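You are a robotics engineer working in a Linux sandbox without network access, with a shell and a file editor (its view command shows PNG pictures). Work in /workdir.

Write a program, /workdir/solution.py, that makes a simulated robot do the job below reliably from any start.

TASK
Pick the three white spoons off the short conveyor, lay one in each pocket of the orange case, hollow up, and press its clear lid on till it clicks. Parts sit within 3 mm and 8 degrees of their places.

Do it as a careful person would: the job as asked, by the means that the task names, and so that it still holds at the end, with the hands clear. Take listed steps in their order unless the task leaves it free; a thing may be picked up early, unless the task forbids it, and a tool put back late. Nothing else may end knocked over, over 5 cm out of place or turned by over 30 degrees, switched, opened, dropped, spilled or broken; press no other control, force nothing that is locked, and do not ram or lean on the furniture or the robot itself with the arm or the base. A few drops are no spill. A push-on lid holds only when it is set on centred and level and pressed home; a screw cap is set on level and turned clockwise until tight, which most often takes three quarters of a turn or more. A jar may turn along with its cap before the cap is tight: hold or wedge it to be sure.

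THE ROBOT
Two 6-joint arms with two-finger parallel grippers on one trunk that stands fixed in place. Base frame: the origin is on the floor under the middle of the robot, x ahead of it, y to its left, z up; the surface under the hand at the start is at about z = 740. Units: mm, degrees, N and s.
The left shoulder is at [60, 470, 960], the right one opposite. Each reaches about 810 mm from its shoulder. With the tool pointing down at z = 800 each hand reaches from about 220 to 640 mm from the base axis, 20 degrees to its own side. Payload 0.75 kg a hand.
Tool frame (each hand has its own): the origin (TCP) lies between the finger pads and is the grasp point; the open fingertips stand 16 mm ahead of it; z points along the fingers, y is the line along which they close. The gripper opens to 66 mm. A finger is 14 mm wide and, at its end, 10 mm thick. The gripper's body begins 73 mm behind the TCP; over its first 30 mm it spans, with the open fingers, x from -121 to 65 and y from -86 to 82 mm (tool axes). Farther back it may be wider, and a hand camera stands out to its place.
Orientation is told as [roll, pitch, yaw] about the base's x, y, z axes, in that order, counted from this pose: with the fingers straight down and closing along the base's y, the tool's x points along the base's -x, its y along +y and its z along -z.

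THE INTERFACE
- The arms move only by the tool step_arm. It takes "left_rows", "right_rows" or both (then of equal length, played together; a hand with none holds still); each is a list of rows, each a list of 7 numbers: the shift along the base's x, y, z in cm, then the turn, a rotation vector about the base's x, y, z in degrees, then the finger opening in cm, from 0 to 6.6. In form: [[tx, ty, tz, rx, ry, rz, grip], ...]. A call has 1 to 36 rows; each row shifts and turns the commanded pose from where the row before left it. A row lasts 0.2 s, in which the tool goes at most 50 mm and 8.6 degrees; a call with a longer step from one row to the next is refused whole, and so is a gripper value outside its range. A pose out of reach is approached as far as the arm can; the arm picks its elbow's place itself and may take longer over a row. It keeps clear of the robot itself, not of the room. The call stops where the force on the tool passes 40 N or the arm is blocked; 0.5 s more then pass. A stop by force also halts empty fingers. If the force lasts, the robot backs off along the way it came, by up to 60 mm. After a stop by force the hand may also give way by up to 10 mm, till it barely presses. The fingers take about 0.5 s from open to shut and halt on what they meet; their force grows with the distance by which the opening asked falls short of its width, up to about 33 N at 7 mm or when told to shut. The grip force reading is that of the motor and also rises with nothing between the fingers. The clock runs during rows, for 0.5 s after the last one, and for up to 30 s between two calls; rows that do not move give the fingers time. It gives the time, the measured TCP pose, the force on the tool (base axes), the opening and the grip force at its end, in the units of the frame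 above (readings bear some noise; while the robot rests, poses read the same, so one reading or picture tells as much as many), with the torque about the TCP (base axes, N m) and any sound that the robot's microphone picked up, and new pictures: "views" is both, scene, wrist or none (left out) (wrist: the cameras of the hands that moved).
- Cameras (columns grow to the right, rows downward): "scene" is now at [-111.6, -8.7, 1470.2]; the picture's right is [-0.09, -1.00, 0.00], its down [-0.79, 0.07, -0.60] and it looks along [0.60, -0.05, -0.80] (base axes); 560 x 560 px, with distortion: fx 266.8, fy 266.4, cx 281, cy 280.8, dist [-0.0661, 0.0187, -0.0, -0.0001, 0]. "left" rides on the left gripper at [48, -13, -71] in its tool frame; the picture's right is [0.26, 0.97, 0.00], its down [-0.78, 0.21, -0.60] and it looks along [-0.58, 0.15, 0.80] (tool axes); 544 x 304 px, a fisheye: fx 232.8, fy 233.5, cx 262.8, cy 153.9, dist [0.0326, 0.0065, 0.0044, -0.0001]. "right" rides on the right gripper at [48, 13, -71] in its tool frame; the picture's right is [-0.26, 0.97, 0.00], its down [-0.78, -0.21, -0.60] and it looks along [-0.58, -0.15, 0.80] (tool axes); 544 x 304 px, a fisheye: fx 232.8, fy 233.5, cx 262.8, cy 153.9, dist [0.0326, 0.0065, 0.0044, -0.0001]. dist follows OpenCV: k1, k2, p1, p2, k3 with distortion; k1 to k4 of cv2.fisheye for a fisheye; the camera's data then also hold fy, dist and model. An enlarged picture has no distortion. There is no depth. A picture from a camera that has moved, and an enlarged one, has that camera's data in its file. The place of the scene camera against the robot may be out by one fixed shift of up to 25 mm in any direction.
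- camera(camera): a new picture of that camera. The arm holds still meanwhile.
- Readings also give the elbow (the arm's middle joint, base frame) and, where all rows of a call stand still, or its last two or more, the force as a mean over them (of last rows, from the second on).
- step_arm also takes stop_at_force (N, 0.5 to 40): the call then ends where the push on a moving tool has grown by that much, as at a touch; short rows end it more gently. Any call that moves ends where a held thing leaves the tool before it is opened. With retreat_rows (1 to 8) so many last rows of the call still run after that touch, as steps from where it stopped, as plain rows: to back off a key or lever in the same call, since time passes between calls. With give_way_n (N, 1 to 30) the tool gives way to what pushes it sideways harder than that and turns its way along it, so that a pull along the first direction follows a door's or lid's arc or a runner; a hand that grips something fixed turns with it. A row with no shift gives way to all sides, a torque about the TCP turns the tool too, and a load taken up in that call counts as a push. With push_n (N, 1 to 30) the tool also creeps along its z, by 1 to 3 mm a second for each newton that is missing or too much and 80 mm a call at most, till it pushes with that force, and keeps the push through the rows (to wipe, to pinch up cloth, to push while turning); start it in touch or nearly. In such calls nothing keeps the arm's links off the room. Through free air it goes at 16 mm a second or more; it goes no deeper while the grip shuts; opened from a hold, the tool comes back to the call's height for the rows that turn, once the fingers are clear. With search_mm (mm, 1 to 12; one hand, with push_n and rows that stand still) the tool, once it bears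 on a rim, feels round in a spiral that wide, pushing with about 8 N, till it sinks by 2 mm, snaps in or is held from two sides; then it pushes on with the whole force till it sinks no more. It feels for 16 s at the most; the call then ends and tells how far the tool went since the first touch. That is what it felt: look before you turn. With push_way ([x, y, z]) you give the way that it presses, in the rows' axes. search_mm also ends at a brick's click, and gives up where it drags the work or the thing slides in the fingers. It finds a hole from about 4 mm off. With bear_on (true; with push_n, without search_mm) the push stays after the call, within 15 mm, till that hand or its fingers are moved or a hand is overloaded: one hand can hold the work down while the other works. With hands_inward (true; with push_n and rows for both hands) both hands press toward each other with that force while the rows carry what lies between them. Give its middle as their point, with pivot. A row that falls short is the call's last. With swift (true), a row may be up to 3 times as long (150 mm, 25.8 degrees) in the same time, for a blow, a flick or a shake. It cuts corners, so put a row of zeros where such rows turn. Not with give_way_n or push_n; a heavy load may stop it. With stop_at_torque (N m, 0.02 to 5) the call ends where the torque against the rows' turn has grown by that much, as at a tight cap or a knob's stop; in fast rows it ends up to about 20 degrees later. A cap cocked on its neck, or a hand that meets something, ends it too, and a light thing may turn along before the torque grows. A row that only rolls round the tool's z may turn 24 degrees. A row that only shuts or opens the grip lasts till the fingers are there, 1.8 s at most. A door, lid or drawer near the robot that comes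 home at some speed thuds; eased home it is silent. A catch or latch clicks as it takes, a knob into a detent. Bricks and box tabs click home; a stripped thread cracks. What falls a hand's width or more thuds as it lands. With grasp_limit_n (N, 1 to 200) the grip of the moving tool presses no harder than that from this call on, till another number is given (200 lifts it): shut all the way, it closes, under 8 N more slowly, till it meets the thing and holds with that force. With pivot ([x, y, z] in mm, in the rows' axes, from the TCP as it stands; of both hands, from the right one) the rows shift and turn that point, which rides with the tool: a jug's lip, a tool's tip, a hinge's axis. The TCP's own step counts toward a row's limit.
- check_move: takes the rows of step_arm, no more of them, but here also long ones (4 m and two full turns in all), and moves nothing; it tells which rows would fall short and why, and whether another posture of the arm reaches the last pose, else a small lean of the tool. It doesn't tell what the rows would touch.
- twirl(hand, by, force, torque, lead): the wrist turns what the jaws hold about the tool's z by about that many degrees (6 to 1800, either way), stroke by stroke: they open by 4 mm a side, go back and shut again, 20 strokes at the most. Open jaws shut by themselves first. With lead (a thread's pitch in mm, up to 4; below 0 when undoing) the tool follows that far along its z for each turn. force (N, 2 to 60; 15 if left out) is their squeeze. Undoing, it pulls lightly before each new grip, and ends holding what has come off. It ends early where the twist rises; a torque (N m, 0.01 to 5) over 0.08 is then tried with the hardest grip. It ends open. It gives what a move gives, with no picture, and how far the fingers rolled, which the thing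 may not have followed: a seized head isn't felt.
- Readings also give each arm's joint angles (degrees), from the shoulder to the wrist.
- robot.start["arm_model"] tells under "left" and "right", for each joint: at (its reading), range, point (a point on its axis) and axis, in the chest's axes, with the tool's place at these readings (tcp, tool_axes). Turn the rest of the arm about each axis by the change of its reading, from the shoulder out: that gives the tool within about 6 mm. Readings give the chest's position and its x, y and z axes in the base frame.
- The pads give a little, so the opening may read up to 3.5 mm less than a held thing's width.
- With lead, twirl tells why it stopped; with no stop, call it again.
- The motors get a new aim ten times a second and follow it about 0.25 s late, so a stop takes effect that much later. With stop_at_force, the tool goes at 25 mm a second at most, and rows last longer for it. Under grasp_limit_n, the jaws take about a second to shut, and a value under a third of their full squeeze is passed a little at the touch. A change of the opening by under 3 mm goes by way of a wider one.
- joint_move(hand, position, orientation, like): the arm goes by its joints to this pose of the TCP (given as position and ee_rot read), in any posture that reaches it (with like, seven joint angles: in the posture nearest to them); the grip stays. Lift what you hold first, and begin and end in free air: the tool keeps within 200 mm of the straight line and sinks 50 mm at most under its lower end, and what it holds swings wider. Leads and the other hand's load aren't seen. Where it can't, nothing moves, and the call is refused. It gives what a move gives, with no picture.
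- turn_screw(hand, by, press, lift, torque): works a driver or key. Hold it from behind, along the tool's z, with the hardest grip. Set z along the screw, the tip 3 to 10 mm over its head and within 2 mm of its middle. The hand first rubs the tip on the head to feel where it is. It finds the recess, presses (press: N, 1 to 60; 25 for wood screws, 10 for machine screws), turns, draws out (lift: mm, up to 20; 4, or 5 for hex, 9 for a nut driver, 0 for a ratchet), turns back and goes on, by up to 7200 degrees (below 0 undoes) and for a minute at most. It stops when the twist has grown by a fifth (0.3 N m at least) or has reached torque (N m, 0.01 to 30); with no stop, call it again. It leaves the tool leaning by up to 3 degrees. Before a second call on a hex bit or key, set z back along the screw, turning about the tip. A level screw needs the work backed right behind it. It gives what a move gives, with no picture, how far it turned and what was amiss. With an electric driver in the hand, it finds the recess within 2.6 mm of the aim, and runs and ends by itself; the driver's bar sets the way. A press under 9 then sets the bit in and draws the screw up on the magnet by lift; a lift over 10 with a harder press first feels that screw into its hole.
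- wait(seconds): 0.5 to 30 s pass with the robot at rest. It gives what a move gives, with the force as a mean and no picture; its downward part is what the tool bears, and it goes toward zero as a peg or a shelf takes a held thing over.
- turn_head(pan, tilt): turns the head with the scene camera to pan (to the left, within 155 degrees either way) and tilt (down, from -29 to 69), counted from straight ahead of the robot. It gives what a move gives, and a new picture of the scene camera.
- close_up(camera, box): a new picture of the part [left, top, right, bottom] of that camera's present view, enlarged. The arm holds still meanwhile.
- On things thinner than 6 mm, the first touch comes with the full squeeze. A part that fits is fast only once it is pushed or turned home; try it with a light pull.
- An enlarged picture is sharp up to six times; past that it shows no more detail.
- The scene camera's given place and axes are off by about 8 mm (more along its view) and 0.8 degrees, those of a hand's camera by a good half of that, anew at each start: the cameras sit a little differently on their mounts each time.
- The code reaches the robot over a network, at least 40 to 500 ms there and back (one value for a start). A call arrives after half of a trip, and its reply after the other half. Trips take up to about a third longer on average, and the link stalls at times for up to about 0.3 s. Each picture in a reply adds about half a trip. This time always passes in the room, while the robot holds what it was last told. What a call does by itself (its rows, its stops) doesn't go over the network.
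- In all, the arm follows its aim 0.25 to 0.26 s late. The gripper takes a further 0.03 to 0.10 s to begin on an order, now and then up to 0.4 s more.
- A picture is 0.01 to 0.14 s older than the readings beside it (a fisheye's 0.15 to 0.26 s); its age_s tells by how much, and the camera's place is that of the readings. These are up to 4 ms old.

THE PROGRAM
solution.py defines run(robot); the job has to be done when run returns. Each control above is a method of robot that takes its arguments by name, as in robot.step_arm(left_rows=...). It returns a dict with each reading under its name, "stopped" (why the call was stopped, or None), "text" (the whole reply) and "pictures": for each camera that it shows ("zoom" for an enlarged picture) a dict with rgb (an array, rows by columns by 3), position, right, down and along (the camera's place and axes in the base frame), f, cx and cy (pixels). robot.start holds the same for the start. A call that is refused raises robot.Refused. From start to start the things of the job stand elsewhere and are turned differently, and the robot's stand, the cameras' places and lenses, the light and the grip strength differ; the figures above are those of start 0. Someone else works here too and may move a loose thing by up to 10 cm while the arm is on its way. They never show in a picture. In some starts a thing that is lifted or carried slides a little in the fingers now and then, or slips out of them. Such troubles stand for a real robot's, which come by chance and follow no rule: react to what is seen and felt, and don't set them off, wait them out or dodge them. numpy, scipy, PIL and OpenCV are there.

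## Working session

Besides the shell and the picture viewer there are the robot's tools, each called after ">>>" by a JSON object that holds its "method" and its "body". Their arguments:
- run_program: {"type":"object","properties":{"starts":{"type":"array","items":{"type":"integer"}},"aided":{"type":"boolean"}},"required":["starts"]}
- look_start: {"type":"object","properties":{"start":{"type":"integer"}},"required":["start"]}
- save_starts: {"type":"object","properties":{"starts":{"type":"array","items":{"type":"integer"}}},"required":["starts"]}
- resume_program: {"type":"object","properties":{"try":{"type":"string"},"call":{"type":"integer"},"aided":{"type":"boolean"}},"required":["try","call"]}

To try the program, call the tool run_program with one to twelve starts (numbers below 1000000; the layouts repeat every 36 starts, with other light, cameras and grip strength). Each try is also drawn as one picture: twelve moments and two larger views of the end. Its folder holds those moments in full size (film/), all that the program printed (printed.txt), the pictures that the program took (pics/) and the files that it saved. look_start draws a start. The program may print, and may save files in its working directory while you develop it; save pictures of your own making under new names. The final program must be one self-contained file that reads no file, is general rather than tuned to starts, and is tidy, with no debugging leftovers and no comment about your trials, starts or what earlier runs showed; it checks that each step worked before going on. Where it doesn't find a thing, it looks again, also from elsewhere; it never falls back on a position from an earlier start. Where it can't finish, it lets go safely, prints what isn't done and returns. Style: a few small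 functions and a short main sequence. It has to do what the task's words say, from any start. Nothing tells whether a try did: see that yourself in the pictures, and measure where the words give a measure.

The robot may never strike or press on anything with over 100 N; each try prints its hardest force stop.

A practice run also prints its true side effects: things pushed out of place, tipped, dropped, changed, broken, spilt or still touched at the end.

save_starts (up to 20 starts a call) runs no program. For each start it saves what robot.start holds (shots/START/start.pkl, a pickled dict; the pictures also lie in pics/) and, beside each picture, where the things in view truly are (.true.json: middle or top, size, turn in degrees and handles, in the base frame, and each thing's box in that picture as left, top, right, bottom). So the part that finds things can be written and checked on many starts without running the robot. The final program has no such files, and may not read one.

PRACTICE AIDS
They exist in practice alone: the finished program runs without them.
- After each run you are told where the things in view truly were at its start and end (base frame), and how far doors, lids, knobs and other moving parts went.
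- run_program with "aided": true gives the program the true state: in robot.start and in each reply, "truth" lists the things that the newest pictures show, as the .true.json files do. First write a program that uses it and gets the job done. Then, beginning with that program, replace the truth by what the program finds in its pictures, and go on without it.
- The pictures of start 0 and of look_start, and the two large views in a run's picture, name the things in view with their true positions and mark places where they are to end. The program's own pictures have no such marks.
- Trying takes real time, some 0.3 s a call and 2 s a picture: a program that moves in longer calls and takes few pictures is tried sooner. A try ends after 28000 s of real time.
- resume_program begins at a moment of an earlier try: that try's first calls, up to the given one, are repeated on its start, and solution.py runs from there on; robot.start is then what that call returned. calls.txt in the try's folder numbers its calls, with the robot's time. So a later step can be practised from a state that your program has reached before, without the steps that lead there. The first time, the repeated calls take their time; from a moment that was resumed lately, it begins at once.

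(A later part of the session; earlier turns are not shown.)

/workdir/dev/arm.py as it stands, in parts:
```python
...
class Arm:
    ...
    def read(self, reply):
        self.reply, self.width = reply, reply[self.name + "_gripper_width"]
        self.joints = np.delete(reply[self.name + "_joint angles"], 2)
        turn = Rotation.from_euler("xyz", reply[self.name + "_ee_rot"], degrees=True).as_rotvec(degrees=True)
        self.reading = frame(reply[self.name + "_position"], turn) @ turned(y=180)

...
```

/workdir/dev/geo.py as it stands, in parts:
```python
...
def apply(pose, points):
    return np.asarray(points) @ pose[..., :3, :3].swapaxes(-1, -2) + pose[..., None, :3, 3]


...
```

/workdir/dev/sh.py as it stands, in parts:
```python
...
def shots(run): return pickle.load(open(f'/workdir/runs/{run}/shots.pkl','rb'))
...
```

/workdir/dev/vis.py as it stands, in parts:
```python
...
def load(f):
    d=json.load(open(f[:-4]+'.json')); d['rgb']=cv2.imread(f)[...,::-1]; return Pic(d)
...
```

```bash
cd /workdir && cat runs/021_start37/printed.txt | cut -c1-220; cat dev/rp.py dev/sh.py dev/lg.py
```

```text
calibrated 35 [array([ 1.6,  0. ,  0.1, -4.5, -1.2,  0.7]), array([ 0.2, -0.2, -0.2,  1.6, -2.1, -3.1])] [array([ 1. ,  4.1, -1.3,  0.1,  0.6, -0.2]), array([-1.9,  4.8,  4.2, -0.2,  0.2,  0.3])]
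plan 37 t=None spoon right from (478.2 -78.5 810.0 y161.4 r0.0 p0.0) lean -0 roll 0 to 0
    39 long spoon (486.3 -78.7 810.5 y161.5 r0.1 p0.2) d [ 8.  -0.2  0.5  0.1] 0.93 true [481.0, -85.0, 814.0] y162.0 t0
    41 long spoon (486.3 -78.2 810.6 y161.4 r0.2 p0.4) d [ 0.1  0.5  0.  -0.1] 0.97 true [481.0, -85.0, 814.0] y162.0 t0
    gripped 44 32.9 8.2
    47 held long spoon [-0.5 -0.1 -2.   0.8  0.2 -0.3] 0.96 true [312.0, -4.0, 867.0] y165.0 t1
    47 spoon case (335.6 85.2 742.5 y74.8 r1.9 p-0.2) d [ 8.8 27.6  2.4  0. ] 0.48 true [325.0, 54.0, 750.0] y75.0 t0
    49 held long spoon [ 0.1  0.  -0.2  0.5  0.5  0.1] 0.95 true [315.0, 18.0, 784.0] y165.0 t1
    49 spoon case (334.8 82.8 739.7 y74.8 r1.3 p-0.6) d [-0.8 -2.4 -2.7 -0. ] 0.56 true [325.0, 54.0, 750.0] y75.0 t0
    59 spoon case (335.7 83.6 741.0 y74.8 r0.9 p-0.5) d [0.9 0.8 1.3 0. ] 0.52 true [325.0, 53.0, 750.0] y75.0 t0
    59 long spoon (319.9 28.0 761.0 y165.8 r0.5 p-0.2) d [-0.3  2.3  6.5  1. ] 0.85 true [316.0, 22.0, 763.0] y166.0 t7
Starting the step again: the spoon has not gone down into its pocket
plan 63 t=None spoon left from (320.3 26.8 753.0 y169.0 r-0.0 p-0.0) lean -0 roll 0 to 0
    65 long spoon (317.6 25.0 759.4 y166.7 r-0.0 p-0.2) d [-2.7 -1.8  6.4 -2.4] 0.10 true [316.0, 22.0, 763.0] y166.0 t7
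    67 long spoon (317.8 25.0 760.1 y167.2 r0.2 p-0.8) d [ 0.2 -0.   0.7  0.5] 0.91 true [316.0, 22.0, 763.0] y166.0 t7
    gripped 71 33.0 7.6
    74 held long spoon [-1.2 -0.1 -0.4 -0.2 -5.2  0.7] 0.93 true [308.0, -5.0, 858.0] y164.0 t7
    74 spoon case (324.0 55.7 739.4 y74.6 r1.9 p0.1) d [-2.8 -1.1 -0.6 -0.3] 0.58 true [324.0, 54.0, 750.0] y75.0 t0
    76 held long spoon [ 0.1  0.  -0.1 -0.3  0.1 -0.1] 0.94 true [306.0, -3.0, 782.0] y165.0 t0
    76 spoon case (325.1 56.4 738.5 y74.8 r3.0 p0.6) d [ 1.1  0.7 -0.8  0.2] 0.83 true [324.0, 54.0, 750.0] y75.0 t0
    84 spoon case (323.9 50.9 739.4 y74.6 r2.4 p0.6) d [-1.2 -5.5  0.8 -0.2] 0.70 true [323.0, 48.0, 750.0] y74.0 t0
    84 long spoon (309.5 -4.6 755.1 y160.2 r-0.6 p2.2) d [ 1.1  2.6  3.3 -4.4] 0.95 true [308.0, -7.0, 758.0] y160.0 t0
Starting the step again: the spoon has not gone down into its pocket
plan 88 t=None spoon right from (310.6 -3.1 753.0 y159.9 r0.0 p0.0) lean -0 roll 0 to 0
    90 long spoon (312.3 -3.9 753.8 y160.0 r0.0 p0.1) d [ 1.7 -0.8  0.8  0.2] 0.19 true [308.0, -7.0, 758.0] y160.0 t0
    92 long spoon (311.9 -3.9 753.6 y160.0 r0.0 p0.2) d [-0.4 -0.  -0.2 -0. ] 0.94 true [308.0, -7.0, 758.0] y160.0 t0
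    gripped 96 33.0 7.4
    99 held long spoon [ 0.5 -0.   0.6  0.5  0.6 -0.1] 0.95 true [309.0, -8.0, 861.0] y164.0 t1
    99 spoon case (334.6 82.3 742.3 y74.6 r2.0 p-0.1) d [ 9.5 30.4  2.3  0.1] 0.49 true [323.0, 48.0, 750.0] y74.0 t0
    101 held long spoon [ 0.1 -0.  -0.1  0.4  0.3  0.1] 0.95 true [315.0, 16.0, 784.0] y165.0 t2
    101 spoon case (334.2 80.6 740.8 y74.6 r1.7 p-0.2) d [-0.3 -1.7 -1.4 -0. ] 0.53 true [323.0, 48.0, 750.0] y74.0 t0
    113 spoon case (334.4 79.8 740.2 y74.6 r1.3 p-0.3) d [ 0.1 -0.7 -0.6  0. ] 0.49 true [324.0, 50.0, 750.0] y75.0 t0
    113 long spoon (318.9 24.3 759.6 y164.3 r0.0 p0.2) d [ 0.2  2.3  6.1 -0.4] 0.88 true [316.0, 20.0, 763.0] y166.0 t7
Starting the step again: the spoon has not gone down into its pocket
plan 117 t=None spoon left from (320.1 24.8 753.0 y168.3 r-0.0 p-0.0) lean -0 roll 0 to 1
    119 long spoon (317.4 22.4 759.4 y165.8 r-0.1 p-0.2) d [-2.7 -2.4  6.4 -2.5] 0.17 true [316.0, 20.0, 763.0] y166.0 t7
    121 long spoon (317.5 22.9 760.1 y166.7 r0.1 p-0.8) d [0.  0.5 0.8 0.9] 0.96 true [316.0, 20.0, 763.0] y166.0 t7
    gripped 124 32.8 7.6
    127 held long spoon [-2.4 -0.2 -1.8 -0.1 -5.4  1.3] 0.91 true [328.0, 49.0, 863.0] y163.0 t8
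    127 spoon case (325.1 53.7 740.3 y74.7 r0.3 p-0.0) d [-0.9  0.   0.3  0. ] 0.45 true [324.0, 50.0, 750.0] y75.0 t0
    129 held long spoon [ 0.1 -0.  -0.   0.1 -0.1 -0.1] 0.95 true [322.0, 51.0, 785.0] y164.0 t3
    129 spoon case (325.7 52.8 738.0 y74.8 r2.3 p-0.1) d [ 0.5 -0.9 -2.2  0.1] 0.83 true [324.0, 50.0, 750.0] y75.0 t0
    137 spoon case (326.0 45.0 738.5 y75.0 r3.0 p0.3) d [ 0.4 -7.7  0.5  0.2] 0.74 true [325.0, 42.0, 750.0] y75.0 t0
    137 long spoon (326.1 47.2 755.1 y163.5 r-0.4 p2.6) d [-0.5  2.5  3.6 -1.5] 0.95 true [325.0, 44.0, 758.0] y163.0 t0
Starting the step again: the spoon has not gone down into its pocket
plan 141 t=None spoon left from (326.7 48.1 753.0 y163.3 r-0.0 p0.0) lean -0 roll 0 to 1
    143 long spoon (326.1 47.3 754.7 y163.3 r-0.1 p0.0) d [-0.6 -0.8  1.6 -0. ] 0.95 true [325.0, 44.0, 758.0] y163.0 t0
    145 long spoon (326.7 47.3 754.0 y163.3 r-0.4 p0.2) d [ 0.6  0.  -0.7  0. ] 0.92 true [325.0, 44.0, 758.0] y163.0 t0
    gripped 148 33.0 7.7
    151 held long spoon [ 0.1  0.2 -1.2 -0.4  0.7 -0.9] 0.95 true [326.0, 41.0, 861.0] y166.0 t1
    151 spoon case (326.2 45.1 740.5 y75.0 r0.3 p0.0) d [-0.7 -1.1  0.5  0.2] 0.45 true [326.0, 42.0, 750.0] y75.0 t0
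    153 held long spoon [ 0.3 -0.  -0.3 -0.3  0.7 -0.1] 0.95 true [322.0, 44.0, 786.0] y165.0 t1
    153 spoon case (327.2 44.7 738.8 y75.1 r1.4 p0.0) d [ 1.1 -0.4 -1.7  0.1] 0.85 true [326.0, 42.0, 750.0] y75.0 t0
    165 spoon case (328.9 49.4 738.9 y75.0 r1.7 p-0.0) d [ 1.6  4.7  0.1 -0.1] 0.76 true [327.0, 47.0, 750.0] y75.0 t0
    165 long spoon (327.9 49.9 754.9 y167.2 r-0.1 p1.4) d [-1.4  0.6  2.9  2.2] 0.95 true [326.0, 47.0, 758.0] y167.0 t0
plan 169 t=None spoon right from (514.4 -169.9 810.0 y131.6 r0.0 p0.0) lean -0 roll 0 to 0
    171 long spoon (525.4 -172.5 811.0 y131.9 r0.0 p0.2) d [11.  -2.7  1.   0.3] 0.05 true [519.0, -179.0, 814.0] y132.0 t0
    173 long spoon (525.0 -172.3 811.0 y131.8 r0.2 p0.4) d [-0.4  0.3  0.  -0.1] 0.96 true [519.0, -179.0, 814.0] y132.0 t0
    gripped 179 32.8 8.0
    182 held long spoon [ 1.4 -0.2  1.5  0.3  0.5  1.1] 0.95 true [313.0, -11.0, 861.0] y164.0 t1
    182 spoon case (362.2 165.1 740.1 y74.7 r-0.4 p-0.5) d [ 33.2 114.5   0.1  -0.1] 0.70 true [327.0, 47.0, 750.0] y75.0 t0
    184 held long spoon [ 3.6  0.1 -0.   0.3 -0.3 -0.1] 0.75 true [323.0, 66.0, 782.0] y164.0 t2
    184 spoon case (362.0 167.6 738.6 y74.9 r0.5 p-0.4) d [-0.2  2.5 -1.5  0.2] 0.72 true [327.0, 47.0, 750.0] y75.0 t0
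    198 spoon case (362.0 168.3 738.3 y74.9 r0.8 p-0.4) d [-0.   0.7 -0.4  0. ] 0.53 true [327.0, 47.0, 750.0] y75.0 t0
    198 long spoon (345.7 109.5 751.9 y163.9 r0.4 p0.8) d [-0.9 -0.9  0.3 -1. ] 0.37 true [322.0, 70.0, 765.0] y164.0 t0
plan 203 t=None spoon left from (328.5 74.4 753.0 y164.1 r-0.0 p-0.0) lean -0 roll 0 to 0
    205 long spoon (324.4 73.5 757.5 y164.7 r-0.1 p-0.2) d [-4.1 -0.9  4.5  0.6] 0.64 true [322.0, 70.0, 765.0] y164.0 t0
    207 long spoon (324.2 73.2 760.9 y164.2 r-0.3 p-0.1) d [-0.2 -0.3  3.4 -0.5] 0.73 true [322.0, 70.0, 765.0] y164.0 t0
    gripped 210 34.2 7.8
Starting the step again: a thing does not look as expected
plan 224 t=None spoon left from (335.5 72.0 753.0 y-179.2 r0.0 p0.0) lean -0 roll 0 to 1
    227 long spoon (328.8 71.3 761.1 y-178.7 r0.2 p0.5) d [-6.7 -0.7  8.   0.6] 0.67 true [329.0, 67.0, 766.0] y-179.0 t3
    229 long spoon (329.6 72.1 761.8 y-178.3 r0.4 p0.6) d [0.8 0.8 0.8 0.3] 0.89 true [329.0, 67.0, 766.0] y-179.0 t3
Starting the step again: the fingers missed the spoon
plan 242 t=None spoon left from (338.6 71.8 753.0 y176.7 r0.0 p0.0) lean -0 roll 0 to 1
    245 long spoon (332.6 71.7 760.4 y177.4 r0.1 p0.4) d [-6.  -0.2  7.4  0.8] 0.67 true [332.0, 67.0, 765.0] y177.0 t3
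    247 long spoon (332.8 72.1 761.2 y177.7 r0.4 p0.4) d [0.1 0.4 0.8 0.3] 0.92 true [332.0, 67.0, 765.0] y177.0 t3
    gripped 251 32.7 8.2
    254 held long spoon [5.  0.5 0.5 0.3 2.  3. ] 0.61 true [350.0, 101.0, 860.0] y162.0 t7
    254 spoon case (328.7 51.7 741.2 y74.8 r0.5 p-0.4) d [-0.4  0.9  1.2  0. ] 0.63 true [327.0, 47.0, 750.0] y75.0 t0
    256 held long spoon [ 0.   0.3  0.1 -2.3  0.8 -0.1] 0.95 true [341.0, 105.0, 785.0] y164.0 t7
    256 spoon case (328.5 51.7 739.6 y75.0 r0.8 p0.0) d [-0.2  0.1 -1.6  0.2] 0.85 true [327.0, 47.0, 750.0] y75.0 t0
    265 spoon case (326.7 55.5 738.5 y75.6 r0.0 p1.0) d [-1.7  3.8 -1.   0.6] 0.46 true [327.0, 56.0, 750.0] y76.0 t0
    265 long spoon (343.3 118.2 754.3 y168.2 r-0.8 p-0.1) d [1.8 4.8 1.7 2.6] 0.97 true [342.0, 114.0, 758.0] y168.0 t0
Starting the step again: the spoon has not gone down into its pocket
plan 270 t=None spoon left from (343.9 116.5 753.0 y168.0 r0.0 p0.0) lean -0 roll 0 to 1
    273 long spoon (343.3 117.8 754.4 y167.7 r0.1 p0.0) d [-0.6  1.3  1.4 -0.4] 0.94 true [342.0, 114.0, 758.0] y168.0 t0
    275 long spoon (343.3 118.5 754.0 y168.0 r0.2 p-0.2) d [-0.   0.7 -0.4  0.4] 0.98 true [342.0, 114.0, 758.0] y168.0 t0
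    gripped 280 32.9 8.3
    283 held long spoon [ 0.3  0.4  0.5 -0.1  0.7  2.5] 0.74 true [343.0, 112.0, 860.0] y163.0 t1
    283 spoon case (327.4 60.6 741.3 y75.4 r0.3 p-0.3) d [-0.7  0.8  1.3 -0.2] 0.46 true [327.0, 56.0, 750.0] y76.0 t0
    285 held long spoon [ 0.1 -0.  -0.1 -0.4 -0.2  0.1] 0.98 true [340.0, 114.0, 784.0] y165.0 t1
    285 spoon case (328.0 60.8 739.5 y75.8 r0.4 p-0.2) d [ 0.6  0.2 -1.8  0.4] 0.81 true [327.0, 56.0, 750.0] y76.0 t0
    292 spoon case (327.5 61.6 739.7 y76.4 r0.4 p-0.1) d [-0.6  0.8  0.3  0.5] 0.78 true [326.0, 57.0, 750.0] y76.0 t0
    292 long spoon (341.2 121.6 753.6 y166.0 r0.5 p0.3) d [-0.5  1.7  1.  -0.3] 0.98 true [340.0, 117.0, 758.0] y166.0 t0
plan 297 t=None spoon left from (499.7 139.0 810.0 y-62.9 r-0.0 p-0.0) lean -0 roll 0 to 0
    299 long spoon (506.5 140.3 810.1 y-62.3 r-0.1 p0.4) d [6.8 1.3 0.1 0.6] 0.95 true [504.0, 137.0, 814.0] y-62.0 t0
    301 long spoon (506.6 140.2 809.7 y-62.3 r-0.4 p0.8) d [ 0.1 -0.  -0.4 -0. ] 0.94 true [504.0, 137.0, 814.0] y-62.0 t0
    gripped 304 33.0 8.0
    307 held long spoon [ 0.8  0.1 -0.6 -0.8  1.1 -0. ] 0.95 true [312.0, -1.0, 860.0] y167.0 t4
    307 spoon case (326.7 59.7 740.5 y76.0 r0.1 p0.1) d [-0.9 -1.   0.5 -0.3] 0.39 true [326.0, 57.0, 750.0] y76.0 t0
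    309 held long spoon [ 0.1  0.1 -0.1 -0.5  0.3  0. ] 0.95 true [311.0, 0.0, 787.0] y165.0 t1
    309 spoon case (327.4 60.1 739.1 y76.4 r1.6 p0.0) d [ 0.7  0.4 -1.5  0.4] 0.88 true [326.0, 57.0, 750.0] y76.0 t0
    317 spoon case (327.3 63.3 739.0 y76.2 r1.9 p-0.3) d [-0.1  3.2 -0.1 -0.1] 0.76 true [326.0, 61.0, 750.0] y76.0 t0
    317 long spoon (309.9 3.7 755.1 y166.0 r0.4 p1.7) d [-3.6 -1.3  2.8 -0.2] 0.96 true [308.0, 1.0, 758.0] y166.0 t0
Starting the step again: the spoon has not gone down into its pocket
plan 321 t=None spoon left from (311.1 5.2 753.0 y165.9 r0.0 p0.0) lean -0 roll 0 to 0
    323 long spoon (310.1 4.1 754.8 y165.9 r0.1 p0.1) d [-1.  -1.1  1.7  0.1] 0.97 true [308.0, 1.0, 758.0] y166.0 t0
    325 long spoon (310.3 3.9 754.6 y165.9 r0.1 p0.3) d [ 0.2 -0.1 -0.2 -0.1] 0.94 true [308.0, 1.0, 758.0] y166.0 t0
    gripped 331 32.6 8.2
    334 held long spoon [-1.4 -0.   0.7 -0.   1.2  0.4] 0.95 true [313.0, -1.0, 859.0] y166.0 t1
    334 spoon case (326.6 63.2 740.8 y76.1 r0.8 p0.1) d [-1.1 -0.7  0.7 -0.1] 0.38 true [326.0, 60.0, 750.0] y76.0 t0
    336 held long spoon [ 0.1  0.  -0.1 -0.1  0.2 -0. ] 0.95 true [310.0, 5.0, 786.0] y166.0 t1
    336 spoon case (327.4 63.4 738.5 y76.3 r1.6 p0.0) d [ 0.8  0.2 -2.3  0.2] 0.85 true [326.0, 60.0, 750.0] y76.0 t0
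    344 spoon case (327.4 64.0 739.7 y76.1 r1.6 p-0.0) d [-0.1  0.5  1.2 -0.2] 0.80 true [326.0, 61.0, 750.0] y76.0 t0
    344 long spoon (312.4 5.2 755.7 y166.2 r0.1 p1.3) d [-0.9 -0.4  2.9  0.1] 0.95 true [311.0, 2.0, 758.0] y166.0 t0
plan 348 t=None lid right from (343.2 -249.5 740.0 y96.2 r-0.0 p-0.0) lean -10 roll 0 to 0
    350 case lid (346.0 -254.5 739.5 y95.8 r0.1 p0.0) d [ 2.8 -5.  -0.5 -0.4] 0.41 true [341.0, -258.0, 757.0] y95.0 t0
    352 case lid (345.4 -253.9 738.6 y95.8 r0.1 p0.0) d [-0.6  0.7 -0.9 -0. ] 1.00 true [341.0, -258.0, 757.0] y95.0 t0
    gripped 358 15.1 22.2
    361 held case lid [ 0.4 -0.2  5.2 -0.   2.9 -0. ] 0.89 true [323.0, 40.0, 866.0] y76.0 t1
    361 spoon case (323.3 50.1 737.2 y75.9 r0.6 p-0.2) d [ -4.2 -14.6  -2.9  -0.1] 0.56 true [326.0, 61.0, 750.0] y76.0 t0
    363 held case lid [-0.1 -0.1  0.3 -0.   0.2  0. ] 0.87 true [324.0, 45.0, 830.0] y75.0 t3
    363 spoon case (323.5 50.7 737.6 y76.0 r0.4 p-0.2) d [0.2 0.7 0.4 0.1] 0.55 true [326.0, 61.0, 750.0] y76.0 t0
    hooked 370 [-1. -1.] [ 0.5  8.9  6.8  0.9 -0.6 -0.4] [-1.4, -11.0, 13.9] true [323.0, 71.0, 750.0] y76.0 t0 lid [ -2. -17.  28.] 0.0 t1
    pressed 372 False [-5.6, -17.3, 31.1] true [324.0, 84.0, 750.0] y76.0 t0 lid [ -4. -14.  24.] 0.0 t2
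    375 held case lid [-0.8 -0.1 -2.3 -0.  -1.  -0. ] 0.93 true [306.0, 35.0, 811.0] y76.0 t2
    375 spoon case (315.4 77.6 737.8 y75.8 r0.4 p-0.0) d [-8.1 26.9  0.2 -0.2] 0.58 true [315.0, 74.0, 750.0] y76.0 t0
    hooked 382 [1. 1.] [ 5.  -7.1  0.6 -0.3 -0.5 -0.4] [4.3, 12.8, 0.2] true [318.0, 64.0, 750.0] y76.0 t0 lid [ 0.  0. 22.] -1.0 t0
  # 383 699.5  snap
    pressed 383 True [-6.0, -9.7, 22.2] true [323.0, 74.0, 750.0] y75.0 t0 lid [ 0.  0. 21.] 0.0 t0
Done: the three white spoons are in the case and its lid has clicked on.
"""python3 rp.py RUN : replay with the solution that ran, cache the shots"""
import sys,pickle,os,io,contextlib
sys.path.insert(0,'/workdir/dev')
run_=sys.argv[1]; d=f'/workdir/runs/{run_}'
import glob
sol=(glob.glob(d+'/sol.py')+glob.glob(f'/workdir/dev/sols/{run_[:3]}.py'))[0]
exec(open(sol).read())
class Replay:
    class Refused(Exception): pass
    def __init__(s,L): s.L=L; s.i=0; s.start=L[0][2]
    def __getattr__(s,k):
        def g(**kw):
            s.i+=1; assert s.L[s.i][0]==k,(s.i,k,s.L[s.i][0]); return s.L[s.i][2]
        return g
KEEP=True
L=pickle.load(open(d+'/log.pkl','rb')); ARMS={}
_wrap_look=Arm.look
def _look(a):
    p=_wrap_look(a); ARMS[len(LOG)-1]=dict(name=a.name,pose=a.pose,mount=a.mount,width=a.width,pic=tuple(p),truth=LOG[-1][2].get('truth',[])); return p
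Arm.look=_look
try:
    with contextlib.redirect_stdout(io.StringIO()): run(Replay(L))
except (AssertionError,IndexError) as e: print('stopped',e)
for n,p,sh,T in SHOTS: ARMS[n].setdefault('fits',[]).append(('spoon' if sh is SPOON else 'handle' if sh is HANDLE else 'case', p.pose[2,3]<500, T))
pickle.dump(ARMS,open(d+'/shots.pkl','wb'))
exec(open('/workdir/dev/t1.py').read().split("if __name__")[0]+open('/workdir/dev/world.py').read()+open('/workdir/dev/job.py').read())
SH=dict(spoon=SPOON,handle=HANDLE,case=CASE)
def shots(run): return pickle.load(open(f'/workdir/runs/{run}/shots.pkl','rb'))
def pic(s): return Picture(*s['pic'])
def fits(s): return [(SH[k],s['pose']@T if held else T) for k,held,T in s.get('fits',[])]
def label(im,t): cv2.putText(im,str(t),(5,40),0,1.3,(0,255,255),2); return im
if __name__=='__main__':
    S=shots(sys.argv[1]); ns=list(map(int,sys.argv[2:]))
    mont([label(draw(pic(S[n]),fits(S[n]),1),n) for n in ns],min(len(ns),4 if len(ns)>6 else 3),480 if len(ns)>6 else 620,'/workdir/pics/m.png')
import pickle,sys
L=pickle.load(open(f'/workdir/runs/{sys.argv[1]}/log.pkl','rb'))
import numpy as np
for a,b in zip(sys.argv[2::2],sys.argv[3::2]):
  for i in range(int(a),min(len(L),int(b))):
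    k,kw,r=L[i]; h='left' if 'left_rows' in kw else 'right'
    if k!='step_arm': print(i,k,kw.get('camera')); continue
    tr=r.get('truth',[]); p=np.array(r[h+'_position'])
    near=[t for t in tr if 'yaw' in t and (np.linalg.norm(t['centre'][:2]-p[:2])<45 or t['name']=='spoon case')]
    print(i,h[0],len(kw[h+'_rows']),(np.sum(kw[h+'_rows'],0)[:3]*10).round(1),r[h+'_position'],r[h+'_ft_force'],'w',r[h+'_gripper_width'],r['stopped'] or '',r.get('heard') or '',*[f"{t['name'][-4:]}{[int(v) for v in t['centre']]} {t['yaw']:.0f} t{t['tilt']}" for t in near])
```

```bash
cd /workdir && ls runs/021_start37 dev/sols 2>&1 | head -30; cat dev/t1.py | head -60; cat dev/t10.py; python3 dev/sh.py 021_start37 350 352 361 363 375 76
```

```text
ls: cannot access 'dev/sols': No such file or directory
runs/021_start37:
calls.txt
film
film.png
log.pkl
pics
printed.txt
shots.pkl
sol.py
solution.py
import sys; sys.path.insert(0,'/workdir/dev')
exec(open('/workdir/dev/geo.py').read()+open('/workdir/dev/see.py').read()+open('/workdir/dev/arm.py').read())
import pickle,time
from mont import mont
np.set_printoptions(suppress=True,precision=2,linewidth=200)
def draw(p,items,k=1.5):
    im=np.clip(p.rgb[...,::-1]*(.5+.5*p.clear[...,None])+[40,0,0]*(1-p.clear[...,None]),0,255).astype(np.uint8); im=cv2.resize(im,None,fx=k,fy=k,interpolation=cv2.INTER_CUBIC)
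    for sh,T in items:
        if T is None: continue
        for V in [p.outline(s,T) for s in sh.solids]+list(sh.faces): cv2.polylines(im,[np.round(np.clip((p.pixels(apply(T,V))+.5)*k-.5,-2e4,2e4)*16).astype(np.int32)],True,(0,255,0),1,cv2.LINE_AA,4)
    return im
def mk(d,g=1): 
    rgb=np.float32(d['rgb']*g); return Picture(rgb,np.ones_like(rgb[...,0]),camera_pose(d),d['f'],np.array([d['cx'],d['cy']]))
def rd(last,h): return frame(last[h+'_position'],Rotation.from_euler('xyz',last[h+'_ee_rot'],degrees=True).as_rotvec(degrees=True))@turned(y=180)
if __name__=='__main__':
  out=[]
  for s in(1,19,15):
    for tag,r,last,cmd in pickle.load(open(f'/workdir/runs/007_start{s}/log.pkl','rb')):
        if tag.startswith('fing') and 'zoom' in r['pictures']:
            d=r['pictures']['zoom']; h=min(('left','right'),key=lambda h:norm(np.subtract(d['position'],last[h+'_position']))); w=last[h+'_gripper_width']
            g=white_balance(d['rgb']); p=mk(d,g); p=p._replace(pose=inv(rd(last,h))@p.pose); t=time.time()
            fs=[fit(p,fingers(w),frame(p.pose[:3,2]*k),(6,6,6,.6,.6,.6),(24,16,10,6,3,3)) for k in(-12,0,12)]
            T,sc=max(fs,key=lambda f:f[1]); print(s,h,w,g,[round(f[1],2) for f in fs],gap(p.pose,inv(T)@p.pose),round(time.time()-t,2))
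            if w>60: out.append(draw(p.without(fingers(w,72),T,5),[(fingers(w),T)]))
  mont(out[:6],3,450,'/workdir/pics/m.png')
exec(open('/workdir/dev/sh.py').read().split("if __name__=='__main__':\n    S=")[0])
S=shots('021_start37')
def tp(s,name,near=None):
    ts=[t for t in s['truth'] if t['name']==name]; t=min(ts,key=lambda t:norm(np.subtract(t['centre'],near))) if near is not None else ts[0]
    return frame((*t['centre'][:2],t['foot_top_z'][0]),(0,0,t['yaw']))
for n,s in S.items():
    ks=[k for k,h,T in s.get('fits',[])]
    if 'case' not in ks: continue
    p=pic(s)
    for k,h,T in s['fits']:
        if h: p=p.without(SH[k],s['pose']@T,8)
    C=tp(s,'spoon case'); g=frame((2,3,0))@C; o=[]
    for d in(LOOSE,(8,8,4,.05,.05,15),(8,8,.1,.05,.05,15)):
        T,sc=fit(p,CASE,g,d,(18,12,8,5,3,3)); o.append(f'{gap(C,T).round(1)} {sc:.2f}')
    print(n,s['name'][0],round(s['pose'][2,3]),ks,*o)
```

View /workdir/pics/m.png

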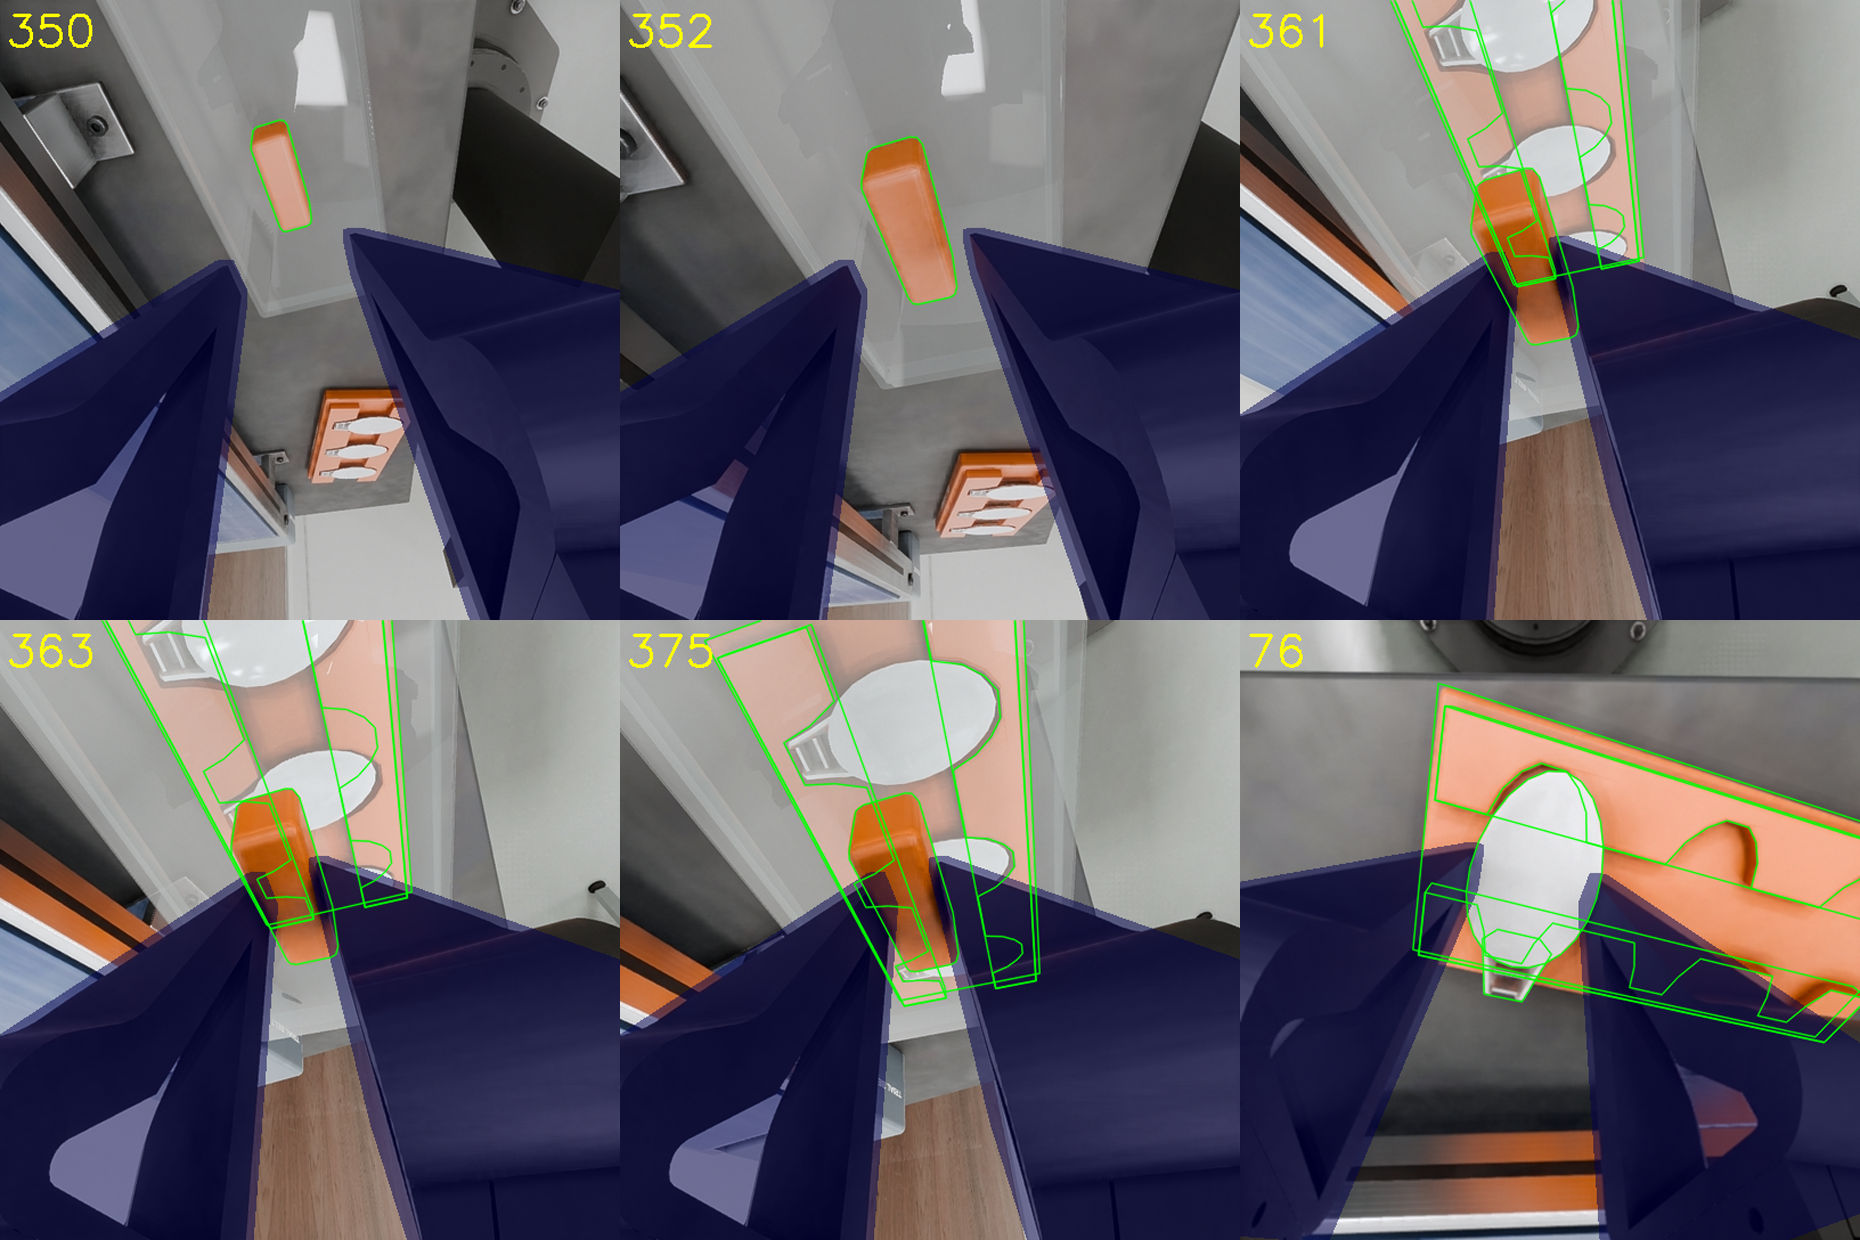

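```bash
cd /workdir && cat > dev/t11.py <<'E'
exec(open('/workdir/dev/sh.py').read().split("if __name__=='__main__':\n    S=")[0])
S=shots('021_start37')
for n in (350,352,361,363,375):
    s=S[n]; t=[t for t in s['truth'] if t['name']=='case lid'][0]
    print(n,s['pose'][:3,3],np.degrees(np.arcsin(s['pose'][2,:2])),s['width'],t)
    for k,h,T in s['fits']:
        if k=='handle':
            W=s['pose']@T if h else T; print('   ',apply(W,[(0,0,17)]),np.degrees(np.arcsin(W[2,:2])))
E
python3 dev/t11.py; python3 dev/lg.py 021_start37 352 390
```

```text
350 [ 341.55 -269.7   867.13] [-9.74  0.98] 32.7 {'name': 'case lid', 'centre': [341.0, -258.0, 757.0], 'size': [191.0, 91.0, 34.0], 'yaw': 95.0, 'tilt': 0, 'foot_top_z': [740.0, 774.0]}
    [[ 346.04 -254.53  756.47]] [0.01 0.15]
352 [ 346.49 -253.19  796.42] [-10.35  -0.33] 32.7 {'name': 'case lid', 'centre': [341.0, -258.0, 757.0], 'size': [191.0, 91.0, 34.0], 'yaw': 95.0, 'tilt': 0, 'foot_top_z': [740.0, 774.0]}
    [[ 345.48 -253.86  755.59]] [0.01 0.14]
361 [323.29  45.46 890.2 ] [-8.6  -0.85] 15.1 {'name': 'case lid', 'centre': [323.0, 40.0, 866.0], 'size': [191.0, 91.0, 34.0], 'yaw': 76.0, 'tilt': 1, 'foot_top_z': [847.0, 885.0]}
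    [[323.69  44.73 865.54]] [-4.33 -0.84]
363 [324.23  48.43 854.57] [-12.48   0.16] 15.1 {'name': 'case lid', 'centre': [324.0, 45.0, 830.0], 'size': [191.0, 91.0, 34.0], 'yaw': 75.0, 'tilt': 3, 'foot_top_z': [808.0, 853.0]}
    [[324.73  49.56 829.67]] [-0.6   0.18]
375 [307.54  39.8  831.75] [-9.17  1.36] 15.1 {'name': 'case lid', 'centre': [306.0, 35.0, 811.0], 'size': [191.0, 91.0, 34.0], 'yaw': 76.0, 'tilt': 2, 'foot_top_z': [791.0, 832.0]}
    [[307.39  39.71 809.26]] [-2.87  1.4 ]
352 close_up right
353 r 3 [ -3.3  -0.4 -22.1] [339.4, -259.3, 772.9] [1.6, 0.4, 2.8] w 32.7   case[326, 61, 750] 76 t0  lid[341, -258, 757] 95 t0
354 r 2 [ 4.2 -0.4  7.3] [338.2, -258.8, 773.0] [2.1, 2.8, -3.4] w 32.7   case[326, 61, 750] 76 t0  lid[341, -258, 757] 95 t0
355 r 2 [ 0.3 -1.  -0.3] [338.2, -258.8, 773.4] [4.0, 4.5, -3.6] w 32.7   case[326, 61, 750] 76 t0  lid[341, -258, 757] 95 t0
356 r 2 [-3.1 -3.2 -8.2] [337.9, -260.4, 771.1] [-0.2, 0.0, 1.6] w 32.7   case[326, 61, 750] 76 t0  lid[341, -258, 757] 95 t0
357 r 2 [5.6 3.5 9.7] [336.5, -261.0, 772.7] [-1.1, 0.2, -4.4] w 32.7   case[326, 61, 750] 76 t0  lid[341, -258, 757] 95 t0
358 r 2 [0. 0. 0.] [338.2, -260.2, 773.5] [2.6, 1.3, -0.3] w 15.1   case[326, 61, 750] 76 t0  lid[339, -258, 758] 95 t0
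359 r 12 [  0.7  -2.6 123.6] [338.7, -262.8, 893.3] [-0.3, -0.2, -4.6] w 15.1   case[326, 61, 750] 76 t0  lid[338, -259, 878] 96 t0
360 r 12 [-16.5 300.4  -7.3] [327.7, 35.1, 886.3] [-6.6, -13.6, -1.9] w 15.1   case[326, 61, 750] 76 t0 poon[311, 2, 758] 166 t0 poon[327, 60, 758] 169 t0  lid[323, 40, 866] 76 t1
361 close_up right
362 r 4 [  2.3   0.5 -36.6] [327.8, 38.4, 849.9] [0.8, 4.1, 0.4] w 15.1   case[326, 61, 750] 76 t0 poon[311, 2, 758] 166 t0 poon[327, 60, 758] 169 t0  lid[324, 45, 830] 75 t3
363 close_up right
364 r 5 [  2.8  -5.9 -46.5] [330.8, 33.2, 809.0] [0.2, 1.9, 1.4] w 15.1   case[326, 61, 750] 76 t0 poon[311, 2, 758] 166 t0 poon[327, 60, 758] 169 t0  lid[327, 41, 790] 75 t6
365 r 2 [-1.  -1.  -5.6] [329.3, 32.9, 804.0] [-0.3, 1.9, 1.4] w 15.1   case[326, 61, 750] 76 t0 poon[311, 2, 758] 166 t0 poon[327, 60, 758] 169 t0  lid[325, 41, 785] 76 t6
366 r 2 [ 0.2 -0.8 -8.1] [330.8, 32.8, 799.2] [0.7, 2.9, 4.8] w 15.1   case[326, 61, 750] 76 t0 poon[311, 2, 758] 166 t0 poon[327, 60, 758] 169 t0  lid[326, 40, 780] 75 t6
367 r 2 [-3.9  2.4 -1.9] [329.7, 31.2, 796.1] [-5.5, -11.0, 6.1] w 15.1   case[326, 61, 750] 76 t0 poon[311, 2, 758] 166 t0 poon[327, 60, 758] 169 t0  lid[325, 38, 777] 76 t6
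368 r 7 [-5.3  9.9 -0.8] [331.7, 37.0, 796.2] [-2.4, -8.4, 6.2] w 15.1   case[326, 63, 750] 76 t0 poon[311, 4, 758] 166 t0 poon[327, 62, 758] 169 t0  lid[327, 44, 777] 75 t5
369 r 6 [-7.8  5.6 -0.8] [329.7, 40.5, 796.0] [-2.0, -9.5, 8.1] w 15.1   case[325, 66, 750] 76 t0 poon[309, 7, 758] 166 t0 poon[326, 65, 758] 169 t0  lid[325, 48, 777] 75 t5
370 r 9 [-9.3  5.5 -8.2] [325.8, 47.5, 796.5] [-1.4, -11.0, 13.9] w 15.1   case[323, 71, 750] 76 t0 poon[307, 12, 758] 166 t0 poon[323, 70, 758] 169 t0  lid[321, 54, 778] 76 t1
371 r 12 [0. 0. 0.] [322.7, 56.2, 792.1] [-4.1, -12.5, 22.3] w 15.1   case[323, 78, 750] 76 t0 poon[308, 19, 758] 166 t0 poon[323, 77, 758] 170 t0  lid[319, 63, 774] 76 t2
372 r 12 [0. 0. 0.] [324.3, 63.8, 789.9] [-5.6, -17.3, 31.1] w 15.1   case[324, 84, 750] 76 t0 poon[309, 25, 758] 166 t0 poon[325, 83, 758] 169 t0  lid[320, 70, 774] 76 t2
373 r 4 [ 1.8  3.  37.9] [320.5, 60.1, 790.0] [6.8, 8.9, 5.5] w 15.1   case[321, 82, 750] 76 t0 poon[306, 23, 758] 166 t0 poon[322, 81, 758] 169 t0  lid[317, 67, 774] 76 t2
374 r 7 [  8.6 -24.   61.6] [311.5, 30.0, 827.9] [1.8, 7.2, -2.7] w 15.1   case[315, 74, 750] 76 t0 poon[299, 15, 758] 166 t0 poon[315, 73, 758] 169 t0  lid[306, 35, 811] 76 t2
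375 close_up right
376 r 6 [ -1.7  42.2 -38.1] [316.7, 69.2, 800.7] [-3.9, -10.0, 0.6] w 15.1   case[315, 74, 750] 76 t0 poon[315, 73, 758] 169 t0  lid[312, 74, 784] 75 t3
377 r 2 [-1.5  5.9 14.2] [314.1, 72.1, 802.1] [-0.4, -2.3, -2.5] w 15.1   case[315, 74, 750] 76 t0 poon[315, 73, 758] 169 t0  lid[310, 77, 786] 75 t4
378 r 2 [  1.3  -6.2 -22. ] [314.1, 74.2, 798.3] [0.1, 1.7, 2.3] w 15.1   case[315, 74, 750] 76 t0 poon[315, 73, 758] 169 t0  lid[310, 79, 782] 76 t3
379 r 2 [-0.5 -1.8 -3.7] [313.0, 72.8, 795.7] [-2.3, -4.0, 3.3] w 15.1   case[315, 74, 750] 76 t0 poon[315, 73, 758] 169 t0  lid[309, 78, 779] 76 t3
380 r 7 [ 7.2 -6.6 11.2] [313.2, 68.3, 793.1] [4.3, 14.7, -2.1] w 15.1   case[315, 72, 750] 76 t0 poon[316, 71, 758] 169 t0  lid[309, 73, 777] 76 t3
381 r 6 [ 6.1 -6.9  0.9] [321.8, 59.1, 793.1] [3.8, 10.0, -3.3] w 15.1   case[318, 64, 750] 76 t0 poon[319, 63, 758] 169 t0  lid[318, 64, 777] 76 t3
382 r 5 [ 0.6 -1.1 -7.4] [322.7, 58.5, 788.4] [4.3, 12.8, 0.2] w 15.1   case[318, 64, 750] 76 t0 poon[319, 63, 758] 169 t0  lid[318, 64, 772] 75 t0
383 r 12 [0. 0. 0.] [327.8, 68.6, 785.9] [-6.0, -9.7, 22.2] w 15.1  snap case[323, 74, 750] 75 t0 poon[324, 73, 758] 169 t0  lid[323, 74, 771] 75 t0
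384 r 2 [0. 0. 0.] [329.1, 67.2, 780.8] [-1.6, -1.9, 17.8] w 29.2   case[323, 74, 750] 75 t0 poon[324, 73, 758] 169 t0  lid[323, 74, 771] 75 t0
385 r 4 [ 0.7  0.8 36.5] [324.4, 58.1, 781.2] [4.1, 8.8, -2.5] w 28.3   case[319, 66, 750] 75 t0 poon[319, 64, 758] 168 t0  lid[319, 66, 771] 75 t0
386 r 9 [ 0.2 -0.8 86.2] [323.1, 55.8, 859.3] [-0.4, 1.3, -5.0] w 65.9   case[328, 62, 750] 75 t0 poon[328, 61, 758] 169 t0  lid[328, 62, 771] 75 t0
387 r 25 [  -5.7 -562.8  134.1] [325.3, -499.6, 1018.2] [5.3, 0.4, 1.8] w 65.9   case[328, 62, 750] 75 t0
388 close_up scene
389 close_up scene
```

```bash
cd /workdir && python3 - <<'E'
import pickle
L=pickle.load(open('runs/021_start37/log.pkl','rb'))
for i in (371,372,383,384,385):
    print(i,L[i][1] if i in(384,) else '',L[i][2]['text'][:900],'\n')
print(L[363][2]['pictures']['zoom']['rgb'].shape,L[363][2]['pictures']['zoom']['f'])
E
cat dev/dyn.py | head -40
```

```text
371  time_s: 678.5
left_position: [326.8, 487.1, 1015.9]
left_ee_rot: [-6.2, -0.4, 2.0]
left_ft_force: [1.3, 0.0, -0.3]
left_mean force: [1.36, 0.03, -0.03]
left_wrist_torque: [0.0, 0.02, 0.03]
left_gripper_width: 66.3
left_gripper_force: 0.1
left_joint angles: [-8.3, -16.6, 0.0, 116.1, 6.3, 80.8, -7.4]
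left_elbow: [33.0, 465.9, 1264.3]
right_position: [322.7, 56.2, 792.1]
right_ee_rot: [-0.4, -12.7, 73.6]
right_ft_force: [-4.1, -12.5, 22.3]
right_mean force: [-2.12, -10.47, 19.26]
right_wrist_torque: [-0.16, 0.09, 0.0]
right_gripper_width: 15.1
right_gripper_force: 22.3
right_joint angles: [62.8, 50.4, 0.0, 62.8, 2.5, 54.3, -12.1]
right_elbow: [182.6, -230.4, 1103.4]
right joints allow a turn about the tool's z of: [180.0, -160.0]
chest position: [-0.3, -0.3, 960.0]
chest axes: [[1.0, 0.0, 0.0002], [0.0, 1.0, 0.0002], [-0.0002, -0.0002, 1.0]]
head pan, tilt: [0.0, 50.0] 

372  time_s: 681.5
left_position: [326.8, 487.1, 1015.9]
left_ee_rot: [-6.2, -0.4, 2.0]
left_ft_force: [0.6, 0.0, -0.1]
left_mean force: [1.43, -0.18, -0.08]
left_wrist_torque: [0.04, -0.02, -0.01]
left_gripper_width: 66.3
left_gripper_force: 0.1
left_joint angles: [-8.3, -16.6, 0.0, 116.1, 6.3, 80.8, -7.4]
left_elbow: [33.0, 465.9, 1264.3]
right_position: [324.3, 63.8, 789.9]
right_ee_rot: [-0.6, -14.6, 73.7]
right_ft_force: [-5.6, -17.3, 31.1]
right_mean force: [-5.0, -14.69, 28.25]
right_wrist_torque: [-0.04, 0.07, 0.01]
right_gripper_width: 15.1
right_gripper_force: 22.0
right_joint angles: [62.9, 51.0, 0.0, 62.5, 2.7, 52.1, -12.1]
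right_elbow: [184.3, -229.2, 1102.2]
right joints allow a turn about the tool's z of: [180.0, -160.0]
chest position: [-0.4, -0.4, 960.0]
chest axes: [[1.0, 0.0, 0.0004], [0.0, 1.0, 0.0003], [-0.0004, -0.0003, 1.0]]
head pan, tilt: [0.0, 50.0] 

383  time_s: 699.5
left_position: [326.7, 487.2, 1016.1]
left_ee_rot: [-6.2, -0.4, 2.0]
left_ft_force: [1.1, -0.6, 0.6]
left_mean force: [0.65, -0.05, -0.04]
left_wrist_torque: [0.01, 0.01, 0.05]
left_gripper_width: 66.3
left_gripper_force: 0.1
left_joint angles: [-8.3, -16.6, 0.0, 116.2, 6.3, 80.8, -7.4]
left_elbow: [31.4, 464.9, 1263.1]
right_position: [327.8, 68.6, 785.9]
right_ee_rot: [-0.7, -12.9, 72.7]
right_ft_force: [-6.0, -9.7, 22.2]
right_mean force: [-2.35, -2.83, 14.95]
right_wrist_torque: [-0.16, 0.07, -0.1]
right_gripper_width: 15.1
right_gripper_force: 22.2
right_joint angles: [63.1, 53.8, 0.0, 57.4, 1.8, 56.0, -10.5]
right_elbow: [188.7, -223.8, 1091.0]
right joints allow a turn about the tool's z of: [180.0, -160.0]
chest position: [-0.4, -0.3, 960.0]
chest axes: [[1.0, 0.0, 0.0003], [0.0, 1.0, 0.0002], [-0.0003, -0.0002, 1.0]]
head pan, tilt: [0.0, 50.0]
heard: snap 

384 {'right_rows': [[0.0, 0.0, 0.0, 0.0, 0.0, 0.0, 2.8], [0.0, 0.0, 0.0, 0.0, 0.0, 0.0, 2.8]]} time_s: 700.7
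left_position: [326.4, 487.0, 1016.3]
left_ee_rot: [-6.2, -0.4, 2.0]
left_ft_force: [1.0, 0.1, 0.7]
left_mean force: [0.72, 0.0, 0.13]
left_wrist_torque: [0.01, 0.0, 0.05]
left_gripper_width: 66.3
left_gripper_force: 0.0
left_joint angles: [-8.3, -16.6, 0.0, 116.2, 6.3, 80.8, -7.4]
left_elbow: [31.4, 464.9, 1263.1]
right_position: [329.1, 67.2, 780.8]
right_ee_rot: [-0.7, -12.7, 72.7]
right_ft_force: [-1.6, -1.9, 17.8]
right_mean force: [-2.74, -4.12, 17.99]
right_wrist_torque: [-0.1, 0.18, -0.04]
right_gripper_width: 29.2
right_gripper_force: 2.6
right_joint angles: [62.9, 54.3, 0.0, 57.5, 1.8, 55.6, -10.6]
right_elbow: [185.7, -221.8, 1087.1]
right joints allow a turn about the tool's z of: [180.0, -160.0]
chest position: [-0.3, -0.2, 960.0]
chest axes: [[1.0, 0.0, 0.0002], [0.0, 1.0, 0.0001], [-0.0002, -0.0001, 1.0]]
head pan, tilt: [0.0, 50.0] 

385  time_s: 702.2
left_position: [326.4, 487.0, 1016.3]
left_ee_rot: [-6.2, -0.4, 2.0]
left_ft_force: [1.1, -0.5, -0.3]
left_wrist_torque: [0.04, 0.02, 0.05]
left_gripper_width: 66.3
left_gripper_force: 0.0
left_joint angles: [-8.3, -16.6, 0.0, 116.2, 6.3, 80.8, -7.4]
left_elbow: [31.4, 464.9, 1263.1]
right_position: [324.4, 58.1, 781.2]
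right_ee_rot: [-0.2, -9.7, 72.6]
right_ft_force: [4.1, 8.8, -2.5]
right_wrist_torque: [0.11, -0.04, 0.05]
right_gripper_width: 28.3
right_gripper_force: 0.2
right_joint angles: [62.9, 54.1, 0.0, 57.4, 1.7, 59.0, -10.5]
right_elbow: [187.7, -223.3, 1086.5]
right joints allow a turn about the tool's z of: [180.0, -160.0]
chest position: [-0.1, -0.1, 960.0]
chest axes: [[1.0, 0.0, 0.0], [0.0, 1.0, 0.0], [0.0, 0.0, 1.0]]
head pan, tilt: [0.0, 50.0] 

(544, 544, 3) 314.7
import sys,pickle
from core import *
np.set_printoptions(suppress=True,precision=2,linewidth=220)
def rd(r,h):
    T=frame(r[h+'_position'])@turned(y=180); T[:3,:3]=Rotation.from_euler('xyz',r[h+'_ee_rot'],degrees=True).as_matrix()@T[:3,:3]; return T
def jac(q,side):
    T=forward(q,side); return np.array([gap(T,forward(q+e*.01,side))*100*[.18/np.pi,.18/np.pi,.18/np.pi,1,1,1] for e in np.eye(6)]).T
def series(run,h):
    L=pickle.load(open(f'/workdir/runs/{run}/log.pkl','rb')); side=1 if h=='left' else -1
    C=frame(L[0][2][h+'_position'])@turned(y=180); out=[]
    for i,(k,kw,r) in enumerate(L):
        if k=='step_arm' and h+'_rows' in kw:
            cs=[]
            for row in kw[h+'_rows']: C=nudge(C,np.array(row[:6])*[10,10,10,1,1,1]); cs.append(inverse(C,side))
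            if r['stopped']: break
        elif k=='wait': cs=[]
        else: continue
        q=inverse(rd(r,h),side); tau=jac(q,side).T@np.r_[r[h+'_ft_force'],r[h+'_wrist_torque']]
        out.append(dict(i=i,t=r['time_s'],c=inverse(C,side),q=q,tau=tau,cs=cs))
    return out
if __name__=='__main__':
    S=series(sys.argv[1],sys.argv[2])
    for a,b in zip(S,S[1:]): print(b['i'],b['t'],'dc',b['c']-a['c'],'dq',b['q']-a['q'],'lag',b['c']-b['q'],'tau',b['tau'])
```

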